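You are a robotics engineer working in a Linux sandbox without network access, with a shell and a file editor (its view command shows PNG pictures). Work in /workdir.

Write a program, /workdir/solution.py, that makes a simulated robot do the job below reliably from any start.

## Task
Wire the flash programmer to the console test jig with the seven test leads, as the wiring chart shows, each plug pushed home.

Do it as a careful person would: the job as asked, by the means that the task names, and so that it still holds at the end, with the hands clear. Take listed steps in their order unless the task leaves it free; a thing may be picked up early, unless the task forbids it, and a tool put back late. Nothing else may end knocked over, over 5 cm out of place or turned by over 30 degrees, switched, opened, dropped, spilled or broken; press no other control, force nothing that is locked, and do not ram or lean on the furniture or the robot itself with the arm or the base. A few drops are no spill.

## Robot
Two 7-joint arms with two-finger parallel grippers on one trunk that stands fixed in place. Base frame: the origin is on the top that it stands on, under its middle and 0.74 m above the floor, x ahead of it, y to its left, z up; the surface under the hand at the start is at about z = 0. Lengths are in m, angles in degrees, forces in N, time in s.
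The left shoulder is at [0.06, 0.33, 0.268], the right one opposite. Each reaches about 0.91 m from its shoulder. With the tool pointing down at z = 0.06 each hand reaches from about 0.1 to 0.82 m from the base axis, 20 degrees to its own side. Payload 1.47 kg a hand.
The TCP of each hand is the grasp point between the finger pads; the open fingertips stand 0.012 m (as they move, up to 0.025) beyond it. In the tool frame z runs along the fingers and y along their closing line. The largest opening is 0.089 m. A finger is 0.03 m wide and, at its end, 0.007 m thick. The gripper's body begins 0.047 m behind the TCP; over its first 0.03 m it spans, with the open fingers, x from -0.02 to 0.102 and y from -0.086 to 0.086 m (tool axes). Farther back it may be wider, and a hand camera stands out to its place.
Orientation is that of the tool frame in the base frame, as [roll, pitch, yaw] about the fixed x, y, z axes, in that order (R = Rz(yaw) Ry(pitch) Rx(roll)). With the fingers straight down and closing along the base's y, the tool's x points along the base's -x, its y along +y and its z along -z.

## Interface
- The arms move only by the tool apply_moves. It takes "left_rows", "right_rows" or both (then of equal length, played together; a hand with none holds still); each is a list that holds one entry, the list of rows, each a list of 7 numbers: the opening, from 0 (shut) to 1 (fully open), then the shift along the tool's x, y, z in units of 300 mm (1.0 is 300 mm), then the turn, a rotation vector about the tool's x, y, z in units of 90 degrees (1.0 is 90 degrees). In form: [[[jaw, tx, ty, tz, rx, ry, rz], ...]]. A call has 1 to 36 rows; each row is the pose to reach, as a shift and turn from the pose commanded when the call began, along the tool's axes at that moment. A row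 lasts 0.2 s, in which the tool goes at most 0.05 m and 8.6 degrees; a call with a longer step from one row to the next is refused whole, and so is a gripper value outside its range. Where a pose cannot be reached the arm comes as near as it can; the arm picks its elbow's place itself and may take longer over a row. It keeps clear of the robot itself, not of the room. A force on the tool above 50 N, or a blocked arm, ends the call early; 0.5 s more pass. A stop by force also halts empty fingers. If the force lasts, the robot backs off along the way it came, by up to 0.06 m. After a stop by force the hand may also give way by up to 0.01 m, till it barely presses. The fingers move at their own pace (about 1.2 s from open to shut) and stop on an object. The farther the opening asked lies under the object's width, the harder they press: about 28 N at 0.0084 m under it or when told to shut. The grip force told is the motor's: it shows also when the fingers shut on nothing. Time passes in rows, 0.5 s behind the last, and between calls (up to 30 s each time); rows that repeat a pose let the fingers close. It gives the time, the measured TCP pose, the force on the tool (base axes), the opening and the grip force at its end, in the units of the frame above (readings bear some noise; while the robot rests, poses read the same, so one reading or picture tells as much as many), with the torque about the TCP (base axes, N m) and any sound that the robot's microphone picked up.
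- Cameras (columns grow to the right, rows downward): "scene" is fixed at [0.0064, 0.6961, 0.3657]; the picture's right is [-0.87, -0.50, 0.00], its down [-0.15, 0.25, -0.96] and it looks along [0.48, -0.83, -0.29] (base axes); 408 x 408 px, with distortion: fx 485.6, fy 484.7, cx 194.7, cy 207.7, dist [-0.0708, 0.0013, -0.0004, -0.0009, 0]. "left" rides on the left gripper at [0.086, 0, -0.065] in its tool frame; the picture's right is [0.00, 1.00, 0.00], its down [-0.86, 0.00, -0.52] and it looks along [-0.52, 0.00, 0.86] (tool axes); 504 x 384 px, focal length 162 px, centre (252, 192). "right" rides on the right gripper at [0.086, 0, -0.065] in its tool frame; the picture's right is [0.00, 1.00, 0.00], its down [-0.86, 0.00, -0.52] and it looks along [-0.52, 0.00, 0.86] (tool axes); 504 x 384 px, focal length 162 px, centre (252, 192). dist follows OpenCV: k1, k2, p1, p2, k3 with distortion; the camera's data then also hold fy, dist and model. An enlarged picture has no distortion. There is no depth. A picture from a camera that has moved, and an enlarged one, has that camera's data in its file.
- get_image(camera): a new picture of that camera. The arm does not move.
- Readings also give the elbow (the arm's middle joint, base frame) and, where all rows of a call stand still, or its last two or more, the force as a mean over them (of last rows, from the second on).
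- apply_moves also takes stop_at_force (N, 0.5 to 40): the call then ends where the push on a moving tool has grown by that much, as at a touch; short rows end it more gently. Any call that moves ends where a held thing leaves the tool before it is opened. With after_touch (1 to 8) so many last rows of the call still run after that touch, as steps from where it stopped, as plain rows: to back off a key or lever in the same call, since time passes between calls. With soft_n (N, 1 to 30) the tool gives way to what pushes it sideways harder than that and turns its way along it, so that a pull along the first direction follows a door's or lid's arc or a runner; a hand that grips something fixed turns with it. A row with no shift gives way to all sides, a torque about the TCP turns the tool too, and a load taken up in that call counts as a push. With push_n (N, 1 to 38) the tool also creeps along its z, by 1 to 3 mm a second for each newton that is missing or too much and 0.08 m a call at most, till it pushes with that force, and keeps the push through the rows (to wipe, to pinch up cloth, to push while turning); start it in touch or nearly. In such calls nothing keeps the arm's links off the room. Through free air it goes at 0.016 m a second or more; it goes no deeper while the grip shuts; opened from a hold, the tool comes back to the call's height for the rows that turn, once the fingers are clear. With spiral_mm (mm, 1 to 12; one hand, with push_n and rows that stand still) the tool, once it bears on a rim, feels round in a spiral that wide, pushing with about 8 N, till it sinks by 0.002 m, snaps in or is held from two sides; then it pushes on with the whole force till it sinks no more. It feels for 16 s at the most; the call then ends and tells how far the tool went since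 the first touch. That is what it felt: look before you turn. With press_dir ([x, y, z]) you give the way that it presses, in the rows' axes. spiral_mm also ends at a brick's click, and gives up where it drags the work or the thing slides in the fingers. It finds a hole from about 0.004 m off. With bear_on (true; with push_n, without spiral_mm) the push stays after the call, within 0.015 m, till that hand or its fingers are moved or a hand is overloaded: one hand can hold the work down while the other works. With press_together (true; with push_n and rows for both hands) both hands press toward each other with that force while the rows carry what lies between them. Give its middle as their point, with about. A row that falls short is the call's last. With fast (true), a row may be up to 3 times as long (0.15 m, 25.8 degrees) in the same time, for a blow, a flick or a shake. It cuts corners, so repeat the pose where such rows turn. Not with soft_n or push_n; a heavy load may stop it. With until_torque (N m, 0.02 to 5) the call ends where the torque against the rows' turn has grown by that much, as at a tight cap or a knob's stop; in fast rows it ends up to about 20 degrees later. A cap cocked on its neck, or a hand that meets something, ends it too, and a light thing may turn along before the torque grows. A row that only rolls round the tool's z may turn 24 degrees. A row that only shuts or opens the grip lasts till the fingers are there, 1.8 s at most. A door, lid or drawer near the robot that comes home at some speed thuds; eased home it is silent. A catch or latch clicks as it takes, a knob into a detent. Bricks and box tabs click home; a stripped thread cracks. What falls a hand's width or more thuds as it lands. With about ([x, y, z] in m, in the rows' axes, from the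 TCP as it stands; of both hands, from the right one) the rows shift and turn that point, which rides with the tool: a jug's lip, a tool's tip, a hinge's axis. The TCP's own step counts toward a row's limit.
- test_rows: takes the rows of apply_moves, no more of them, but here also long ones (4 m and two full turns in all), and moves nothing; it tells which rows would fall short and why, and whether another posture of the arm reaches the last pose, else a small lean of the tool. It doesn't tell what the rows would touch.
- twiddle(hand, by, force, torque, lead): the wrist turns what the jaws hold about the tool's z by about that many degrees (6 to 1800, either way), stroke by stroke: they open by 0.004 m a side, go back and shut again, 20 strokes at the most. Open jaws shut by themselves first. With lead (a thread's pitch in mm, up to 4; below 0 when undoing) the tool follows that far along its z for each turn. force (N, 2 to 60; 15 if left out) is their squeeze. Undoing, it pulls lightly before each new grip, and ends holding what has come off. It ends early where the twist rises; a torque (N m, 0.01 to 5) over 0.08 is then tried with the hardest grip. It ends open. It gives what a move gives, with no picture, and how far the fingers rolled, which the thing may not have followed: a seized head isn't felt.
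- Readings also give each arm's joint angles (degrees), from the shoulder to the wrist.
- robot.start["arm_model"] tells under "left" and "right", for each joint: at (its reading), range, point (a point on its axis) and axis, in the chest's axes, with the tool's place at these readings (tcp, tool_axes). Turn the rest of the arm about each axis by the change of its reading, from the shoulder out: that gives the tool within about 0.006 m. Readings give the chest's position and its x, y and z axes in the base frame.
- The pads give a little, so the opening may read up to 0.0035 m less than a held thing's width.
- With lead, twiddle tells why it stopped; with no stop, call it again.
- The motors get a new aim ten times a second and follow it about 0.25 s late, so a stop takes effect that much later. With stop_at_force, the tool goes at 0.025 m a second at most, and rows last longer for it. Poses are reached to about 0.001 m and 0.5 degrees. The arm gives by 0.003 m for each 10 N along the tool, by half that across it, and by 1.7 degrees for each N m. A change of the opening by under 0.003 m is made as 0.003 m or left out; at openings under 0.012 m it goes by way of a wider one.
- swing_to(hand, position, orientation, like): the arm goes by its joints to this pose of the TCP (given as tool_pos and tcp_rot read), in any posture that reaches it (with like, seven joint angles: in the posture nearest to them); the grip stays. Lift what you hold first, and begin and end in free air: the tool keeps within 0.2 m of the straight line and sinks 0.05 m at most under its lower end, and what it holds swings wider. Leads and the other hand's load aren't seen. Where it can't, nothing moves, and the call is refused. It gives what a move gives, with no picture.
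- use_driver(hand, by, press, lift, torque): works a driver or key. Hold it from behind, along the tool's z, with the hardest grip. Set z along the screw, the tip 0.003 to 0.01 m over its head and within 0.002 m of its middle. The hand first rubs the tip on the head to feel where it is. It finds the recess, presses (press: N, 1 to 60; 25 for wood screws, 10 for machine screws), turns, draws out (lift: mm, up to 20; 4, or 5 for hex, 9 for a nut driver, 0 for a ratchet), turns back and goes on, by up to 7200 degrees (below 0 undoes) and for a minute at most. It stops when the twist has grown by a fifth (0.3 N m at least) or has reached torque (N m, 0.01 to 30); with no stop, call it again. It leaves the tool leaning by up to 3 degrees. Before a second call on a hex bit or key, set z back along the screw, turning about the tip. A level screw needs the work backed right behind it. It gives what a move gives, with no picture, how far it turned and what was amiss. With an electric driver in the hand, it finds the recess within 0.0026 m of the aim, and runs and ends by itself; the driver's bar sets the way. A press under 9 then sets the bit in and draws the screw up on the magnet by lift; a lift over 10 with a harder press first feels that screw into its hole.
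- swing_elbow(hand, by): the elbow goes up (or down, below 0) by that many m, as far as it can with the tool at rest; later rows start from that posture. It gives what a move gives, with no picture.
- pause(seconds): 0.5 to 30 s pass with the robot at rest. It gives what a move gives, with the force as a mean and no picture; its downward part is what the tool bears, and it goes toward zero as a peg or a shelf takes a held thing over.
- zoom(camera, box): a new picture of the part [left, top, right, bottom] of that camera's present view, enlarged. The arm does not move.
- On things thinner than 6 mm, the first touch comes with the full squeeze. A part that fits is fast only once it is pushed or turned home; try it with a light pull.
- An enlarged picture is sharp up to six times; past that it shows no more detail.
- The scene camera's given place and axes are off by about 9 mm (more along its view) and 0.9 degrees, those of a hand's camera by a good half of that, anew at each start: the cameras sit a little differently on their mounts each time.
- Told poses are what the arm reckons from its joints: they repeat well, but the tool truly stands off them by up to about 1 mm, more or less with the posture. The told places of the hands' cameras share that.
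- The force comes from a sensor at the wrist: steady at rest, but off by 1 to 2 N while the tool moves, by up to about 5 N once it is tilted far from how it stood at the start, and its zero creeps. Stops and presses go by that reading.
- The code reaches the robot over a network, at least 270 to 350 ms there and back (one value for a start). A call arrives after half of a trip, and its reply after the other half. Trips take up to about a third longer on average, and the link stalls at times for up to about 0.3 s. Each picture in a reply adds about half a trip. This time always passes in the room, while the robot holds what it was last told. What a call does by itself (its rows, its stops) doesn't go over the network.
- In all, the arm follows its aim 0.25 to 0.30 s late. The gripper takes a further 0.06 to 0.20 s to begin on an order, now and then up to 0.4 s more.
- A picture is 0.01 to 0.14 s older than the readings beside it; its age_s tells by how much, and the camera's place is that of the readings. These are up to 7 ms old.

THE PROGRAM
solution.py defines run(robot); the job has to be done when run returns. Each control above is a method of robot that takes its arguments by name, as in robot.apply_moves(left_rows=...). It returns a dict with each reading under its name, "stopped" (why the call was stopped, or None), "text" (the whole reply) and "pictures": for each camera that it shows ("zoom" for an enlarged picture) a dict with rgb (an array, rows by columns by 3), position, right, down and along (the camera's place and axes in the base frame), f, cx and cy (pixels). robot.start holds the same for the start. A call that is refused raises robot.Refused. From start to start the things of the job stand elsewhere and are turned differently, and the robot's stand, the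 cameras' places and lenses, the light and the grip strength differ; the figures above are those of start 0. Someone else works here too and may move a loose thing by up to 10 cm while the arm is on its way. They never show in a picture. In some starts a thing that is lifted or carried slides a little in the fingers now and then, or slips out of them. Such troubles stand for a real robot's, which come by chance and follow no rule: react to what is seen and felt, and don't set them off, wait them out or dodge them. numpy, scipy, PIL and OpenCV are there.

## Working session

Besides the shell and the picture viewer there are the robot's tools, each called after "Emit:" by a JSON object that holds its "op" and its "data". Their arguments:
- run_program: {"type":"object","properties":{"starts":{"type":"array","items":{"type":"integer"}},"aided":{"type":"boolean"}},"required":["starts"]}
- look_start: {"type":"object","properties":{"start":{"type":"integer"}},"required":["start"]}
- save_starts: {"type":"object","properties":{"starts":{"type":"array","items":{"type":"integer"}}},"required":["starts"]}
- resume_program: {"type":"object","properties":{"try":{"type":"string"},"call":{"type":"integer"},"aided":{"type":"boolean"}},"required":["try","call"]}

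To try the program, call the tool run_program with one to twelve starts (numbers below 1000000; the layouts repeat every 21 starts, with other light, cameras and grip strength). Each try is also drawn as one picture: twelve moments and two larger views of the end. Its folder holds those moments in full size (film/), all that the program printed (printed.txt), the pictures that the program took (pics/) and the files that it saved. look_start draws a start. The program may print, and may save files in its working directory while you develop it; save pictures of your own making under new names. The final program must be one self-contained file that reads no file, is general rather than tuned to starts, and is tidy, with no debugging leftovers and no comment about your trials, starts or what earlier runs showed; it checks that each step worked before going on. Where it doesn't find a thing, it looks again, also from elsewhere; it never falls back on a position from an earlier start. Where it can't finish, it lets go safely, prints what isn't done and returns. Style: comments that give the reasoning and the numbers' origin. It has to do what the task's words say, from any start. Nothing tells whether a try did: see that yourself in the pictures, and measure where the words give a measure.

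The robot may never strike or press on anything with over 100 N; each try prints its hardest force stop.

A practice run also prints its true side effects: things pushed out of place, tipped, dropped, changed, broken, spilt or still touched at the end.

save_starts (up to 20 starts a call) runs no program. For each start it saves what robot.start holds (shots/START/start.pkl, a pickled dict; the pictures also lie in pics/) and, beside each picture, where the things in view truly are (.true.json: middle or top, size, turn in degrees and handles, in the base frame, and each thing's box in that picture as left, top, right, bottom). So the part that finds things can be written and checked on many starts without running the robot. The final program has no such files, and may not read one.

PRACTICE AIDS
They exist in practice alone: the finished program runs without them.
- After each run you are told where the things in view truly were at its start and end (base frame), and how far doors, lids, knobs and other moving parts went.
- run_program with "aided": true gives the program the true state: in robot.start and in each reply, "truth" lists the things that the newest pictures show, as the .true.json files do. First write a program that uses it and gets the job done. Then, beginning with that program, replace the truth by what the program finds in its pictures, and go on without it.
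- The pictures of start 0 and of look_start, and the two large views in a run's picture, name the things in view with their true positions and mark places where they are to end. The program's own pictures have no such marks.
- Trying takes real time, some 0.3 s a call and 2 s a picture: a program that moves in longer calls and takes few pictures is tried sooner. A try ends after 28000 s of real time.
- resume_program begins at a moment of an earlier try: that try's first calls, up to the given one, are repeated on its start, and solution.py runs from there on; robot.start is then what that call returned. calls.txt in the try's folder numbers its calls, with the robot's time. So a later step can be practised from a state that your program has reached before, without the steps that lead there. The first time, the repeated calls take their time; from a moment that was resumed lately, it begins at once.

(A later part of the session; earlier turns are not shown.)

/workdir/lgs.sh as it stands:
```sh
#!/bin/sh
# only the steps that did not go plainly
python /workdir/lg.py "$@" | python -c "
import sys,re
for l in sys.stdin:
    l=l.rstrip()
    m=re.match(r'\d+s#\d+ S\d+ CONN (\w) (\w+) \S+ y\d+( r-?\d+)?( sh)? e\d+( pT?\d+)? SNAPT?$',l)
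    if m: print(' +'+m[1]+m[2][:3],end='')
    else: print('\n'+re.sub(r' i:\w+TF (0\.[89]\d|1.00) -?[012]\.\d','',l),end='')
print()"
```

View /workdir/view/a.png

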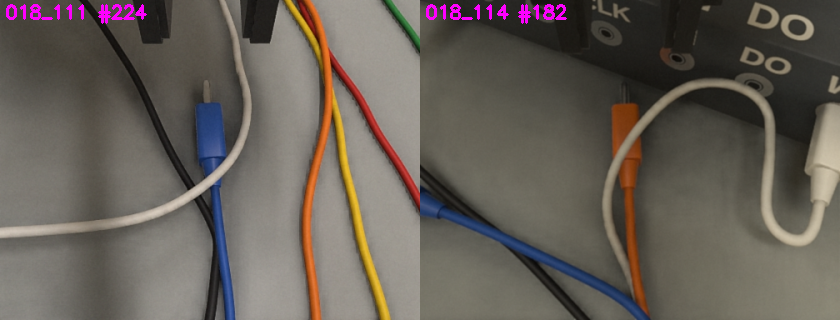

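Emit:
{"op": "run_program", "data": {"starts": [117,118,119,120,121,122,123,124,125,129,132,135]}}

```text
start 117: the program ran to its end; ended at 1360 s after 526 calls; force stops 0; side effects: none; picture: runs/019_start117/film.png
truly, at the start (base frame, m): black test lead middle [0.334, -0.068, 0.003]; black test plug middle [0.335, 0.163, 0.006], turned -91.0 degrees; black test plug middle [0.335, -0.298, 0.006], turned 92.0 degrees; red test lead middle [0.344, -0.174, 0.004]; red test plug middle [0.436, 0.022, 0.006], turned 49.0 degrees; red test plug middle [0.298, -0.395, 0.006], turned 113.0 degrees; orange test lead middle [0.393, -0.084, 0.002]; orange test plug middle [0.383, 0.145, 0.006], turned 97.0 degrees; orange test plug middle [0.395, -0.314, 0.006], turned 103.0 degrees; yellow test lead middle [0.252, -0.058, 0.002]; yellow test plug middle [0.243, 0.172, 0.006], turned 71.0 degrees; yellow test plug middle [0.262, -0.288, 0.006], turned 94.0 degrees; green test lead middle [0.165, -0.035, 0.002]; green test plug middle [0.124, 0.191, 0.006], turned 119.0 degrees; green test plug middle [0.207, -0.261, 0.006], turned 105.0 degrees; blue test lead middle [0.373, 0.008, 0.002]
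truly, at the end (base frame, m): black test lead middle [0.324, -0.256, 0.02]; black test plug middle [0.299, -0.135, 0.006], turned 168.0 degrees; black test plug middle [0.401, -0.195, 0.03], turned 97.0 degrees; red test lead middle [0.338, -0.041, 0.012]; red test plug middle [0.445, 0.115, 0.03], turned 95.0 degrees; red test plug middle [0.394, -0.135, 0.03], turned -45.0 degrees; orange test lead middle [0.353, -0.083, 0.012]; orange test plug middle [0.445, 0.085, 0.03], turned -162.0 degrees; orange test plug middle [0.411, -0.254, 0.03], turned -3.0 degrees; yellow test lead middle [0.314, -0.053, 0.014]; yellow test plug middle [0.445, 0.055, 0.03], turned -156.0 degrees; yellow test plug middle [0.398, -0.165, 0.03], turned -43.0 degrees; green test lead middle [0.355, -0.138, 0.025]; green test plug middle [0.445, 0.025, 0.03], turned -134.0 degrees; green test plug middle [0.42, -0.313, 0.03], turned 76.0 degrees; blue test lead middle [0.376, -0.073, 0.01]
Not done: black in the programmer

start 118: the program ran to its end; ended at 1255 s after 483 calls; force stops 1, the hardest at 50 N; side effects: none; picture: runs/019_start118/film.png
truly, at the start (base frame, m): black test lead middle [0.311, 0.004, 0.002]; black test plug middle [0.335, 0.233, 0.006], turned -148.0 degrees; black test plug middle [0.287, -0.225, 0.006], turned -3.0 degrees; red test lead middle [0.17, -0.016, 0.003]; red test plug middle [0.199, 0.209, 0.006], turned 75.0 degrees; orange test lead middle [0.358, -0.106, 0.002]; orange test plug middle [0.358, 0.124, 0.006], turned 87.0 degrees; orange test plug middle [0.358, -0.336, 0.006], turned 99.0 degrees; yellow test lead middle [0.224, -0.084, 0.002]; yellow test plug middle [0.225, 0.146, 0.006], turned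 70.0 degrees; yellow test plug middle [0.225, -0.314, 0.006], turned 91.0 degrees; green test lead middle [0.142, -0.128, 0.002]; green test plug middle [0.165, -0.348, 0.006], turned 107.0 degrees; blue test lead middle [0.319, -0.105, 0.002]; blue test plug middle [0.343, 0.123, 0.006], turned -170.0 degrees; blue test plug middle [0.303, -0.335, 0.006], turned 109.0 degrees
truly, at the end (base frame, m): black test lead middle [0.308, -0.025, 0.017]; black test plug middle [0.395, 0.145, 0.03], turned -138.0 degrees; black test plug middle [0.374, -0.198, 0.03], turned 44.0 degrees; red test lead middle [0.287, 0.005, 0.012]; red test plug middle [0.395, 0.115, 0.03], turned -139.0 degrees; red test plug middle [0.371, -0.138, 0.03], turned -64.0 degrees; orange test lead middle [0.313, -0.084, 0.014]; orange test plug middle [0.395, 0.085, 0.03], turned -134.0 degrees; orange test plug middle [0.378, -0.257, 0.03], turned -78.0 degrees; yellow test lead middle [0.277, -0.066, 0.012]; yellow test plug middle [0.395, 0.055, 0.03], turned -116.0 degrees; yellow test plug middle [0.372, -0.168, 0.03], turned 63.0 degrees; green test lead middle [0.309, -0.144, 0.022]; green test plug middle [0.395, 0.025, 0.03], turned 133.0 degrees; green test plug middle [0.382, -0.317, 0.03], turned 43.0 degrees; blue test lead middle [0.281, -0.113, 0.01]
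All fourteen plugs are home.

start 119: the program ran to its end; ended at 1025 s after 382 calls; force stops 0; side effects: none; picture: runs/019_start119/film.png
truly, at the start (base frame, m): black test lead middle [0.288, -0.085, 0.002]; black test plug middle [0.289, 0.145, 0.006], turned 103.0 degrees; black test plug middle [0.287, -0.315, 0.006], turned 72.0 degrees; red test lead middle [0.202, -0.15, 0.003]; red test plug middle [0.202, 0.077, 0.007], turned -4.0 degrees; red test plug middle [0.208, -0.378, 0.006], turned 151.0 degrees; orange test lead middle [0.309, -0.001, 0.003]; orange test plug middle [0.26, 0.224, 0.006], turned -36.0 degrees; orange test plug middle [0.371, -0.223, 0.006], turned 111.0 degrees; yellow test lead middle [0.202, -0.069, 0.003]; yellow test plug middle [0.193, 0.16, 0.006], turned -55.0 degrees; yellow test plug middle [0.217, -0.296, 0.006], turned 101.0 degrees; green test lead middle [0.12, -0.062, 0.002]; green test plug middle [0.085, 0.165, 0.006], turned 117.0 degrees; green test plug middle [0.156, -0.29, 0.006], turned 103.0 degrees; blue test lead middle [0.348, -0.118, 0.002]
truly, at the end (base frame, m): black test lead middle [0.297, -0.014, 0.013]; black test plug middle [0.396, 0.145, 0.03], turned -149.0 degrees; black test plug middle [0.371, -0.169, 0.03], turned -41.0 degrees; red test lead middle [0.28, -0.017, 0.013]; red test plug middle [0.396, 0.115, 0.03], turned 148.0 degrees; red test plug middle [0.37, -0.11, 0.03], turned -58.0 degrees; orange test lead middle [0.294, -0.07, 0.015]; orange test plug middle [0.396, 0.085, 0.03], turned 108.0 degrees; orange test plug middle [0.371, -0.229, 0.03], turned -61.0 degrees; yellow test lead middle [0.27, -0.032, 0.013]; yellow test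 plug middle [0.396, 0.055, 0.03], turned -113.0 degrees; yellow test plug middle [0.371, -0.139, 0.03], turned 64.0 degrees; green test lead middle [0.292, -0.13, 0.021]; green test plug middle [0.395, 0.026, 0.03], turned 97.0 degrees; green test plug middle [0.371, -0.289, 0.03], turned -1.0 degrees; blue test lead middle [0.307, -0.094, 0.01]
All fourteen plugs are home.

start 120: the program ran to its end; ended at 1046 s after 400 calls; force stops 0; side effects: none; picture: runs/019_start120/film.png
truly, at the start (base frame, m): black test lead middle [0.325, 0.103, 0.003]; black test plug middle [0.281, 0.329, 0.006], turned 23.0 degrees; black test plug middle [0.372, -0.122, 0.007], turned -169.0 degrees; red test lead middle [0.207, 0.114, 0.003]; red test plug middle [0.235, 0.342, 0.006], turned 104.0 degrees; red test plug middle [0.179, -0.115, 0.006], turned 83.0 degrees; orange test lead middle [0.378, -0.053, 0.002]; orange test plug middle [0.37, 0.177, 0.006], turned 91.0 degrees; orange test plug middle [0.385, -0.283, 0.006], turned 99.0 degrees; yellow test lead middle [0.226, 0.029, 0.003]; yellow test plug middle [0.206, 0.255, 0.006], turned 62.0 degrees; yellow test plug middle [0.212, -0.2, 0.006], turned 85.0 degrees; green test lead middle [0.207, -0.09, 0.002]; green test plug middle [0.145, 0.13, 0.006], turned 128.0 degrees; green test plug middle [0.27, -0.311, 0.006], turned 129.0 degrees; blue test lead middle [0.361, 0.021, 0.002]
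truly, at the end (base frame, m): black test lead middle [0.311, 0.098, 0.015]; black test plug middle [0.395, 0.245, 0.03], turned -160.0 degrees; black test plug middle [0.387, -0.073, 0.03], turned -5.0 degrees; red test lead middle [0.283, 0.099, 0.013]; red test plug middle [0.395, 0.215, 0.03], turned -155.0 degrees; red test plug middle [0.39, -0.013, 0.03], turned 120.0 degrees; orange test lead middle [0.311, 0.023, 0.013]; orange test plug middle [0.395, 0.185, 0.03], turned -91.0 degrees; orange test plug middle [0.385, -0.133, 0.03], turned 48.0 degrees; yellow test lead middle [0.281, 0.075, 0.015]; yellow test plug middle [0.395, 0.155, 0.03], turned -171.0 degrees; yellow test plug middle [0.389, -0.043, 0.03], turned 47.0 degrees; green test lead middle [0.299, -0.033, 0.018]; green test plug middle [0.395, 0.125, 0.03], turned 147.0 degrees; green test plug middle [0.383, -0.193, 0.03], turned -52.0 degrees; blue test lead middle [0.29, 0.022, 0.011]
All fourteen plugs are home.

start 121: the program ran to its end; ended at 921 s after 347 calls; force stops 0; side effects: none; picture: runs/019_start121/film.png
truly, at the start (base frame, m): black test lead middle [0.366, -0.05, 0.002]; black test plug middle [0.334, 0.178, 0.006], turned 102.0 degrees; black test plug middle [0.396, -0.278, 0.006], turned 82.0 degrees; red test lead middle [0.268, -0.081, 0.002]; red test plug middle [0.242, 0.135, 0.006], turned 102.0 degrees; red test plug middle [0.277, -0.299, 0.006], turned 98.0 degrees; orange test lead middle [0.398, 0.086, 0.002]; orange test plug middle [0.404, 0.316, 0.006], turned 85.0 degrees; orange test plug middle [0.391, -0.144, 0.006], turned 99.0 degrees; yellow test lead middle [0.261, -0.002, 0.003]; yellow test plug middle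 [0.268, 0.227, 0.006], turned 69.0 degrees; yellow test plug middle [0.255, -0.23, 0.006], turned 70.0 degrees; green test lead middle [0.216, 0.088, 0.002]; green test plug middle [0.217, 0.318, 0.006], turned 112.0 degrees; green test plug middle [0.215, -0.142, 0.006], turned 92.0 degrees; blue test lead middle [0.43, -0.015, 0.002]
truly, at the end (base frame, m): black test lead middle [0.363, 0.073, 0.013]; black test plug middle [0.445, 0.245, 0.03], turned -161.0 degrees; black test plug middle [0.445, -0.085, 0.03], turned -36.0 degrees; red test lead middle [0.354, 0.066, 0.019]; red test plug middle [0.445, 0.215, 0.03], turned -145.0 degrees; red test plug middle [0.445, -0.025, 0.03], turned -91.0 degrees; orange test lead middle [0.363, 0.021, 0.014]; orange test plug middle [0.445, 0.185, 0.03], turned 109.0 degrees; orange test plug middle [0.445, -0.145, 0.03], turned -60.0 degrees; yellow test lead middle [0.333, 0.053, 0.013]; yellow test plug middle [0.445, 0.155, 0.03], turned 126.0 degrees; yellow test plug middle [0.445, -0.055, 0.03], turned 69.0 degrees; green test lead middle [0.358, -0.038, 0.019]; green test plug middle [0.445, 0.125, 0.03], turned 132.0 degrees; green test plug middle [0.445, -0.205, 0.03], turned -109.0 degrees; blue test lead middle [0.342, 0.008, 0.014]
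All fourteen plugs are home.

start 122: the program ran to its end; ended at 980 s after 382 calls; force stops 0; side effects: none; picture: runs/019_start122/film.png
truly, at the start (base frame, m): black test lead middle [0.319, 0.091, 0.002]; black test plug middle [0.294, 0.32, 0.006], turned 134.0 degrees; black test plug middle [0.341, -0.138, 0.006], turned 80.0 degrees; red test lead middle [0.262, 0.091, 0.003]; red test plug middle [0.262, 0.319, 0.006], turned 56.0 degrees; red test plug middle [0.255, -0.137, 0.006], turned 42.0 degrees; orange test lead middle [0.395, 0.016, 0.002]; orange test plug middle [0.395, 0.246, 0.006], turned 88.0 degrees; orange test plug middle [0.395, -0.214, 0.006], turned 100.0 degrees; yellow test lead middle [0.261, 0.021, 0.002]; yellow test plug middle [0.252, 0.247, 0.006], turned 90.0 degrees; yellow test plug middle [0.265, -0.207, 0.006], turned 89.0 degrees; green test lead middle [0.215, 0.116, 0.002]; green test plug middle [0.229, 0.345, 0.006], turned 105.0 degrees; green test plug middle [0.201, -0.114, 0.006], turned 91.0 degrees; blue test lead middle [0.357, -0.016, 0.002]
truly, at the end (base frame, m): black test lead middle [0.354, 0.1, 0.015]; black test plug middle [0.445, 0.245, 0.03], turned -168.0 degrees; black test plug middle [0.424, -0.077, 0.03], turned -91.0 degrees; red test lead middle [0.329, 0.107, 0.013]; red test plug middle [0.445, 0.215, 0.03], turned 135.0 degrees; red test plug middle [0.431, -0.017, 0.03], turned -45.0 degrees; orange test lead middle [0.344, 0.027, 0.011]; orange test plug middle [0.445, 0.185, 0.03], turned -119.0 degrees; orange test plug middle [0.416, -0.136, 0.03], turned -22.0 degrees; yellow test lead middle [0.323, 0.058, 0.014]; yellow test plug middle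 [0.445, 0.155, 0.03], turned -122.0 degrees; yellow test plug middle [0.427, -0.047, 0.03], turned 16.0 degrees; green test lead middle [0.337, -0.028, 0.02]; green test plug middle [0.445, 0.125, 0.03], turned 162.0 degrees; green test plug middle [0.409, -0.196, 0.03], turned 145.0 degrees; blue test lead middle [0.355, -0.008, 0.011]
All fourteen plugs are home.

start 123: the program ran to its end; ended at 1022 s after 383 calls; force stops 0; side effects: none; picture: runs/019_start123/film.png
truly, at the start (base frame, m): black test lead middle [0.332, -0.068, 0.003]; black test plug middle [0.335, 0.162, 0.006], turned 121.0 degrees; black test plug middle [0.325, -0.297, 0.006], turned 88.0 degrees; red test lead middle [0.16, 0.018, 0.002]; red test plug middle [0.147, 0.248, 0.006], turned 89.0 degrees; red test plug middle [0.174, -0.211, 0.006], turned 100.0 degrees; orange test lead middle [0.395, -0.084, 0.002]; orange test plug middle [0.395, 0.146, 0.006], turned 88.0 degrees; orange test plug middle [0.395, -0.314, 0.006], turned 100.0 degrees; yellow test lead middle [0.317, -0.173, 0.002]; yellow test plug middle [0.279, 0.054, 0.006], turned 82.0 degrees; yellow test plug middle [0.356, -0.399, 0.006], turned 102.0 degrees; green test lead middle [0.213, -0.106, 0.002]; green test plug middle [0.16, 0.118, 0.006], turned 122.0 degrees; green test plug middle [0.267, -0.329, 0.006], turned 108.0 degrees; blue test lead middle [0.366, -0.092, 0.002]
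truly, at the end (base frame, m): black test lead middle [0.341, -0.002, 0.014]; black test plug middle [0.445, 0.145, 0.03], turned -173.0 degrees; black test plug middle [0.417, -0.168, 0.03], turned 95.0 degrees; red test lead middle [0.322, 0.004, 0.014]; red test plug middle [0.445, 0.115, 0.03], turned 121.0 degrees; red test plug middle [0.421, -0.108, 0.03], turned 84.0 degrees; orange test lead middle [0.342, -0.062, 0.011]; orange test plug middle [0.445, 0.085, 0.03], turned -92.0 degrees; orange test plug middle [0.414, -0.228, 0.03], turned -56.0 degrees; yellow test lead middle [0.338, -0.075, 0.014]; yellow test plug middle [0.445, 0.055, 0.03], turned 131.0 degrees; yellow test plug middle [0.419, -0.138, 0.03], turned -7.0 degrees; green test lead middle [0.336, -0.127, 0.018]; green test plug middle [0.445, 0.025, 0.03], turned 152.0 degrees; green test plug middle [0.41, -0.288, 0.03], turned 37.0 degrees; blue test lead middle [0.331, -0.065, 0.012]
All fourteen plugs are home.

start 124: the program ran to its end; ended at 956 s after 363 calls; force stops 0; side effects: none; picture: runs/019_start124/film.png
truly, at the start (base frame, m): black test lead middle [0.395, 0.106, 0.003]; black test plug middle [0.454, 0.329, 0.006], turned 78.0 degrees; black test plug middle [0.336, -0.116, 0.006], turned 76.0 degrees; red test lead middle [0.238, 0.098, 0.002]; red test plug middle [0.236, 0.328, 0.006], turned 86.0 degrees; red test plug middle [0.241, -0.132, 0.006], turned 97.0 degrees; orange test lead middle [0.408, 0.004, 0.003]; orange test plug middle [0.419, 0.234, 0.006], turned 87.0 degrees; orange test plug middle [0.398, -0.226, 0.006], turned 106.0 degrees; yellow test lead middle [0.315, 0.1, 0.003]; yellow test plug middle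 [0.36, 0.322, 0.006], turned 60.0 degrees; yellow test plug middle [0.276, -0.121, 0.006], turned 49.0 degrees; green test lead middle [0.165, 0.071, 0.002]; green test plug middle [0.19, 0.299, 0.006], turned 102.0 degrees; blue test lead middle [0.355, 0.003, 0.002]; blue test plug middle [0.351, 0.233, 0.006], turned 86.0 degrees
truly, at the end (base frame, m): black test lead middle [0.343, 0.095, 0.012]; black test plug middle [0.445, 0.245, 0.03], turned -132.0 degrees; black test plug middle [0.423, -0.063, 0.03], turned 62.0 degrees; red test lead middle [0.326, 0.109, 0.014]; red test plug middle [0.445, 0.215, 0.03], turned -145.0 degrees; red test plug middle [0.428, -0.003, 0.03], turned -24.0 degrees; orange test lead middle [0.341, 0.038, 0.014]; orange test plug middle [0.445, 0.185, 0.03], turned -94.0 degrees; orange test plug middle [0.418, -0.123, 0.03], turned 54.0 degrees; yellow test lead middle [0.329, 0.048, 0.014]; yellow test plug middle [0.445, 0.155, 0.03], turned -126.0 degrees; yellow test plug middle [0.426, -0.033, 0.03], turned -57.0 degrees; green test lead middle [0.335, -0.024, 0.02]; green test plug middle [0.445, 0.125, 0.03], turned -148.0 degrees; green test plug middle [0.413, -0.182, 0.03], turned -53.0 degrees; blue test lead middle [0.335, -0.011, 0.014]
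All fourteen plugs are home.

start 125: the program ran to its end; ended at 1091 s after 415 calls; force stops 0; side effects: none; picture: runs/019_start125/film.png
truly, at the start (base frame, m): black test lead middle [0.257, 0.037, 0.002]; black test plug middle [0.218, 0.264, 0.006], turned 107.0 degrees; black test plug middle [0.295, -0.19, 0.006], turned 81.0 degrees; red test lead middle [0.202, -0.119, 0.002]; red test plug middle [0.191, 0.11, 0.006], turned 76.0 degrees; red test plug middle [0.218, -0.349, 0.006], turned 87.0 degrees; orange test lead middle [0.312, 0.021, 0.002]; orange test plug middle [0.285, 0.246, 0.006], turned 100.0 degrees; orange test plug middle [0.335, -0.202, 0.006], turned 104.0 degrees; yellow test lead middle [0.145, 0.077, 0.003]; yellow test plug middle [0.163, 0.306, 0.006], turned 52.0 degrees; yellow test plug middle [0.135, -0.153, 0.006], turned 133.0 degrees; green test lead middle [0.142, -0.036, 0.002]; green test plug middle [0.122, 0.189, 0.006], turned 111.0 degrees; green test plug middle [0.162, -0.261, 0.006], turned 99.0 degrees; blue test lead middle [0.317, -0.042, 0.003]
truly, at the end (base frame, m): black test lead middle [0.303, 0.029, 0.013]; black test plug middle [0.395, 0.195, 0.03], turned -131.0 degrees; black test plug middle [0.371, -0.136, 0.03], turned 21.0 degrees; red test lead middle [0.275, 0.039, 0.012]; red test plug middle [0.395, 0.165, 0.03], turned -131.0 degrees; red test plug middle [0.363, -0.076, 0.03], turned 8.0 degrees; orange test lead middle [0.308, -0.033, 0.012]; orange test plug middle [0.395, 0.135, 0.03], turned -129.0 degrees; orange test plug middle [0.38, -0.195, 0.03], turned -38.0 degrees; yellow test lead middle [0.271, -0.003, 0.014]; yellow test plug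 middle [0.395, 0.105, 0.03], turned 82.0 degrees; yellow test plug middle [0.367, -0.106, 0.03], turned 35.0 degrees; green test lead middle [0.308, -0.094, 0.023]; green test plug middle [0.395, 0.075, 0.03], turned 105.0 degrees; green test plug middle [0.389, -0.254, 0.03], turned 68.0 degrees; blue test lead middle [0.275, -0.058, 0.011]
All fourteen plugs are home.

start 129: the program ran to its end; ended at 1188 s after 453 calls; force stops 0; side effects: none; picture: runs/019_start129/film.png
truly, at the start (base frame, m): black test lead middle [0.255, 0.069, 0.002]; black test plug middle [0.226, 0.297, 0.006], turned 123.0 degrees; black test plug middle [0.297, -0.157, 0.006], turned 46.0 degrees; red test lead middle [0.17, -0.088, 0.002]; red test plug middle [0.182, 0.142, 0.006], turned 80.0 degrees; orange test lead middle [0.354, -0.034, 0.002]; orange test plug middle [0.364, 0.196, 0.006], turned 84.0 degrees; orange test plug middle [0.344, -0.264, 0.006], turned 98.0 degrees; yellow test lead middle [0.274, -0.151, 0.002]; yellow test plug middle [0.214, 0.07, 0.006], turned 99.0 degrees; yellow test plug middle [0.338, -0.371, 0.006], turned -81.0 degrees; green test plug middle [0.179, -0.191, 0.006], turned 111.0 degrees; blue test lead middle [0.319, -0.06, 0.003]; blue test plug middle [0.324, 0.17, 0.006], turned -155.0 degrees; blue test plug middle [0.312, -0.29, 0.009], turned 2.0 degrees; white test lead middle [0.249, 0.04, 0.004]
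truly, at the end (base frame, m): black test lead middle [0.305, 0.059, 0.014]; black test plug middle [0.395, 0.195, 0.03], turned 121.0 degrees; black test plug middle [0.374, -0.119, 0.03], turned -76.0 degrees; red test lead middle [0.278, 0.057, 0.014]; red test plug middle [0.395, 0.165, 0.03], turned -164.0 degrees; red test plug middle [0.381, -0.06, 0.03], turned -72.0 degrees; orange test lead middle [0.296, -0.014, 0.01]; orange test plug middle [0.395, 0.135, 0.03], turned -119.0 degrees; orange test plug middle [0.367, -0.179, 0.03], turned -92.0 degrees; yellow test lead middle [0.311, -0.047, 0.018]; yellow test plug middle [0.395, 0.105, 0.03], turned -135.0 degrees; yellow test plug middle [0.378, -0.089, 0.03], turned -88.0 degrees; green test lead middle [0.296, -0.068, 0.017]; green test plug middle [0.395, 0.075, 0.03], turned 132.0 degrees; green test plug middle [0.36, -0.238, 0.03], turned -68.0 degrees; blue test lead middle [0.277, -0.047, 0.011]
All fourteen plugs are home.

start 132: the program ran to its end; ended at 1525 s after 566 calls; force stops 0; side effects: none; picture: runs/019_start132/film.png
truly, at the start (base frame, m): black test lead middle [0.335, -0.07, 0.002]; black test plug middle [0.374, 0.156, 0.006], turned 83.0 degrees; black test plug middle [0.295, -0.296, 0.006], turned -40.0 degrees; red test lead middle [0.194, 0.008, 0.002]; red test plug middle [0.195, 0.238, 0.006], turned 86.0 degrees; red test plug middle [0.195, -0.222, 0.006], turned 96.0 degrees; orange test lead middle [0.353, 0.018, 0.003]; orange test plug middle [0.345, 0.244, 0.006], turned 112.0 degrees; orange test plug middle [0.345, -0.204, 0.006], turned 115.0 degrees; yellow test lead middle [0.222, 0.108, 0.002]; yellow test plug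 middle [0.233, 0.338, 0.006], turned 66.0 degrees; yellow test plug middle [0.212, -0.122, 0.006], turned 89.0 degrees; green test lead middle [0.146, -0.005, 0.002]; green test plug middle [0.162, 0.224, 0.006], turned 104.0 degrees; green test plug middle [0.13, -0.235, 0.006], turned 90.0 degrees; blue test lead middle [0.31, 0.02, 0.003]
truly, at the end (base frame, m): black test lead middle [0.263, 0.079, 0.009]; black test plug middle [0.366, 0.2, 0.03], turned -82.0 degrees; black test plug middle [0.354, -0.074, 0.03], turned -87.0 degrees; red test lead middle [0.256, 0.086, 0.013]; red test plug middle [0.372, 0.171, 0.03], turned -118.0 degrees; red test plug middle [0.368, -0.016, 0.03], turned -34.0 degrees; orange test lead middle [0.255, 0.01, 0.013]; orange test plug middle [0.378, 0.141, 0.03], turned -106.0 degrees; orange test plug middle [0.34, -0.133, 0.03], turned 67.0 degrees; yellow test lead middle [0.257, 0.052, 0.017]; yellow test plug middle [0.384, 0.112, 0.03], turned -94.0 degrees; yellow test plug middle [0.361, -0.045, 0.03], turned -101.0 degrees; green test lead middle [0.254, -0.042, 0.021]; green test plug middle [0.39, 0.082, 0.03], turned 165.0 degrees; green test plug middle [0.326, -0.191, 0.03], turned -60.0 degrees; blue test lead middle [0.271, 0.019, 0.012]
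Not done: white in the programmer

start 135: the program ran to its end; ended at 1031 s after 382 calls; force stops 0; side effects: none; picture: runs/019_start135/film.png
truly, at the start (base frame, m): black test lead middle [0.335, 0.032, 0.002]; black test plug middle [0.335, 0.262, 0.006], turned 98.0 degrees; black test plug middle [0.335, -0.198, 0.006], turned 72.0 degrees; red test lead middle [0.213, 0.123, 0.003]; red test plug middle [0.233, 0.352, 0.006], turned 93.0 degrees; red test plug middle [0.193, -0.106, 0.006], turned 85.0 degrees; orange test lead middle [0.426, -0.035, 0.003]; orange test plug middle [0.421, 0.194, 0.006], turned 94.0 degrees; orange test plug middle [0.414, -0.263, 0.006], turned 118.0 degrees; yellow test lead middle [0.264, -0.008, 0.002]; yellow test plug middle [0.267, 0.222, 0.006], turned 68.0 degrees; yellow test plug middle [0.262, -0.238, 0.006], turned 91.0 degrees; green test lead middle [0.192, -0.014, 0.002]; green test plug middle [0.169, 0.215, 0.006], turned 124.0 degrees; green test plug middle [0.213, -0.243, 0.006], turned 176.0 degrees; blue test lead middle [0.424, 0.04, 0.004]
truly, at the end (base frame, m): black test lead middle [0.357, 0.077, 0.012]; black test plug middle [0.445, 0.245, 0.03], turned -110.0 degrees; black test plug middle [0.431, -0.092, 0.03], turned 61.0 degrees; red test lead middle [0.332, 0.095, 0.013]; red test plug middle [0.445, 0.215, 0.03], turned -134.0 degrees; red test plug middle [0.431, -0.032, 0.03], turned 0.0 degrees; orange test lead middle [0.364, 0.012, 0.012]; orange test plug middle [0.445, 0.185, 0.03], turned 138.0 degrees; orange test plug middle [0.43, -0.152, 0.03], turned -37.0 degrees; yellow test lead middle [0.327, 0.05, 0.013]; yellow test plug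 middle [0.445, 0.155, 0.03], turned -151.0 degrees; yellow test plug middle [0.431, -0.062, 0.03], turned 32.0 degrees; green test lead middle [0.354, -0.043, 0.021]; green test plug middle [0.445, 0.125, 0.03], turned 67.0 degrees; green test plug middle [0.43, -0.212, 0.03], turned -71.0 degrees; blue test lead middle [0.328, -0.014, 0.012]
All fourteen plugs are home.
```

```bash
cd /workdir && cp -r parts /tmp/parts_019 && sed -i 's/(0\\.\[89\]\\d|1.00) -?\[012\]\\.\\d/0\\.[3-9]\\d -?0\\.\\d/' lgs.sh && ./lgs.sh 019_start117 019_start132 019_start118; python -m dev.mv 019 | tr '\n' ' '; grep -h "above 50\|50 N\|overload" runs/019_start118/log.txt | cut -c1-250
```

```text
== 019_start117 t=1359 real=3196
36s#26 S0 ng:red DRAW r red 0.332,-0.121 ->0.32,-0.22
62s#35 S1 ng:ora CONN l blue 0.405,0.226 y90 e7 SNAP
121s#55 S2 ng:ora DRAW r orange 0.380,-0.047 ->0.37,0.00 !!right hand met something on its way down
139s#62 S3 ng:ora DRAW r orange 0.394,-0.116 ->0.25,0.01 +lora
221s#91 S5 ng:oracro DRAW r orange 0.328,-0.107 ->0.35,-0.05 +rora
298s#120 S7 CONN r blue 0.344,-0.165 y294 e3 e5 p9 p10 SNAP(-6)
358s#145 S8 ng:blacro CONN l black 0.326,0.044 y60 !!another lead hangs over black plug
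370s#151 S9 ng:blacro ng:blafai DRAW r black 0.321,-0.334 ->0.35,-0.22 !!right fingers shut to 0.4 mm
390s#159 S10 ng:blacro ng:blafai DRAW r black 0.323,-0.350 ->0.34,-0.23 !!right hand met something on its way down
406s#166 S11 ng:blacro ng:blafai DRAW r black 0.321,-0.315 ->0.35,-0.21 !!right fingers shut to 0.0 mm
425s#174 S12 ng:redcro CONN l red 0.196,0.056 y114 e6 SNAP +rred +lwhi +rwhi +ryel +lyel +rgre +lgre +rbla
964s#363 S21 ng:blacovcro DRAW r black 0.270,-0.197 ->0.30,-0.24
987s#372 S22 ng:blacovcro DRAW r black 0.272,-0.145 ->0.24,-0.17 !!lead in right hand did not come along
1009s#381 S23 ng:blacov DRAW r black 0.267,-0.160 ->0.30,-0.19
1031s#390 S24 ng:blacovcro DRAW r black 0.279,-0.189 ->0.28,-0.23
1053s#399 S25 ng:blacovcro DRAW r black 0.320,-0.287 ->0.34,-0.33 !!lead in right hand did not come along
MOVED? jig 0.7089 [-0.0061 -0.0219 10.5   ]
1072s#408 S26 CONN l black 0.294,-0.056 y84 !!another lead hangs over black plug
1085s#414 S27 ng:blafai DRAW r black 0.281,-0.286 ->0.24,-0.30 !!lead in right hand did not come along
1118s#427 S28 ng:blacovrea DRAW r black 0.284,-0.299 ->0.25,-0.32
1151s#440 S29 ng:blacovrea DRAW r black 0.277,-0.312 ->0.32,-0.32
1185s#453 S30 ng:blacovrea DRAW r black 0.301,-0.209 ->0.32,-0.25
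1213s#467 S31 uns:bla S32 ng:blacovcrorea DRAW r black 0.318,-0.204 ->0.30,-0.24
1241s#479 S33 uns:bla S34 unseen DRAW r black 0.349,-0.363 ->0.34,-0.25
1274s#491 S35 uns:bla S36 unseen DRAW r black 0.278,-0.269 ->0.32,-0.28
1312s#507 S37 uns:bla S38 ng:blacovrea DRAW r black 0.307,-0.295 ->0.35,-0.30
1339s#519 S39 uns:bla S40 ng:blacovcrorea DRAW r black 0.310,-0.300 ->0.35,-0.30 !!Not done: black in programmer
== 019_start132 t=1525 real=3603
39s#26 S0 ng:ora DRAW r orange 0.333,0.054 ->0.26,0.07 +rora +lbla
171s#75 S3 ng:oracro DRAW l orange 0.252,0.033 ->0.20,-0.05
198s#84 S4 ng:blucovcro CONN l blue 0.308,0.259 y72 e6 SNAP
255s#104 S5 ng:blucovcro DRAW r blue 0.336,-0.025 ->0.16,-0.04 !!right fingers shut to 0.0 mm
275s#112 S6 ng:blacovcro DRAW l black 0.305,0.075 ->0.32,0.27 !!lead in left hand did not come along +rbla
354s#141 S8 CONN l orange 0.305,0.163 y48 !!another lead hangs over orange plug
366s#147 S9 ng:orafai DRAW l orange 0.239,0.077 ->0.22,-0.07 +rblu +lwhi +lora +rwhi
628s#241 S14 CONN r yellow 0.244,-0.112 y288 !!lead in right hand did not come along put0.23,-0.16
MOVED? programmer 0.9341 [-0.0111 -0.0411 12.    ]
MOVED? jig 0.8391 [ -0.0182   0.0137 -12.    ]
668s#254 S15 CONN r yellow 0.231,-0.161 y282 !!another lead hangs over yellow plug +lyel
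754s#284 S17 ng:yelfai DRAW r yellow 0.228,-0.092 ->0.15,0.05 !!right fingers shut to 0.7 mm
775s#292 S18 ng:yelfai DRAW r yellow 0.220,-0.093 ->0.15,0.06 !!lead in right hand did not come along
802s#301 S19 CONN r red 0.195,-0.215 y270 e5 !!left hand fell short of its aim put0.26,-0.17 +rred
934s#344 S21 ng:redcro DRAW l red 0.181,0.184 ->0.18,0.03 +lred
1029s#377 S23 ng:grerea DRAW l green 0.156,0.168 ->0.12,0.07 +lgre
1137s#414 S25 ng:grerea DRAW r green 0.146,-0.140 ->0.17,-0.02 +rgre
1242s#451 S27 CONN r yellow 0.214,-0.065 y330 !!another lead hangs over yellow plug
1253s#457 S28 ng:yelfai DRAW r yellow 0.162,-0.020 ->0.12,0.05
1277s#466 S29 CONN r yellow 0.153,-0.009 y324 e7 SNAP i:whiTF 0.44 1.2 !!The white plug does not look home in programmer.
1349s#500  PUSH l white 0.401,0.023 !!left hand met something on its way down
1380s#511 S30 uns:whi S31 ng:whicrofai DRAW l white 0.294,0.013 ->0.22,0.06 !!lead in left hand did not come along
1409s#523 S32 ng:whifai S33 ng:whicrofai DRAW l white 0.310,0.012 ->0.24,0.03 !!lead in left hand did not come along
1436s#535 S34 uns:whi S35 ng:whicrofai DRAW l white 0.277,0.018 ->0.23,0.07 !!lead in left hand did not come along
1464s#547 S36 uns:whi S37 ng:whicrofai DRAW l white 0.311,0.019 ->0.25,0.02 !!lead in left hand did not come along
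1499s#559 S38 uns:whi S39 ng:whicrofai DRAW l white 0.295,0.027 ->0.23,0.03 !!lead in left hand did not come along !!Not done: white in programmer
== 019_start118 t=1254 real=2976
37s#26 S0 CONN r orange 0.359,-0.335 y270 r10 e2 e1 e4 SNAP
96s#50 S1 ng:oracro DRAW l orange 0.358,-0.002 ->0.18,-0.04 +lbla +lblu
230s#100 S4 CONN l orange 0.312,0.013 y30 !!another lead hangs over orange plug
242s#106 S5 ng:orafai DRAW r orange 0.187,-0.109 ->0.22,-0.15
267s#115 S6 ng:oracovfai DRAW r orange 0.196,-0.081 ->0.17,-0.12 +rblu +lwhi +lora
461s#185 S10 ng:blacov DRAW r black 0.242,-0.028 ->0.23,0.01 !!right fingers shut to 0.0 mm
481s#193 S11 ng:blacov DRAW r black 0.250,-0.171 ->0.23,-0.12 +rwhi
566s#226 S13 ng:blacov CONN r yellow 0.225,-0.313 y270 e6 SNAPT
633s#250 S14 ng:blacov DRAW r black 0.212,-0.049 ->0.19,0.07
659s#259 S15 ng:blacov DRAW l black 0.160,0.134 ->0.19,0.19 !!lead in left hand did not come along
697s#272 S16 ng:yelcro DRAW l yellow 0.208,0.133 ->0.26,0.10
723s#281 S17 CONN r black 0.236,0.005 y300 e6 p9 p10 SNAP(9)
787s#303 S18 CONN l yellow 0.308,0.121 y114 !!another lead hangs over yellow plug
801s#309 S19 ng:yelfai DRAW r yellow 0.222,-0.088 ->0.23,-0.16
826s#318 S20 CONN l yellow 0.306,0.080 y72 !!another lead hangs over yellow plug
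839s#324 S21 ng:yelfai DRAW r yellow 0.214,-0.167 ->0.23,-0.21
875s#337 S22 ng:yelcov DRAW r yellow 0.227,-0.206 ->0.21,-0.26 +lred +lyel
1020s#390 S25 ng:grerea CONN l green 0.114,0.089 y90 e6 SNAP
1079s#410 S26 ng:grerea ng:redrea DRAW r red 0.225,-0.037 ->0.30,0.07
1106s#419 S27 CONN r red 0.198,-0.101 y252 e1 e-0 e5 p10 p12 SNAP(9)
1172s#445 S28 CONN r green 0.192,-0.198 y276 e7 SNAPT !!All fourteen plugs are home.
117  S22r(-4,-3,2) S26r(-6,-22,10) 118  S22r(-7,-6,3) 119  120  121  122  123  124  125  129  132  S15l(-11,-41,12) S15r(-18,14,-12) 135    #415 apply r t=1089.8 real=2578 cpu 0.0 [0.2239, -0.0388, 0.0254] [-180.0, 0.0, 67.6] F [0.4, 0.8, 0.7] w 0.0141 el -0.2900 j [-9, 22, 0] ['stopped in row 15 (right hand): the force on the tool passed its limit at 50 N (the readings are from after 
```

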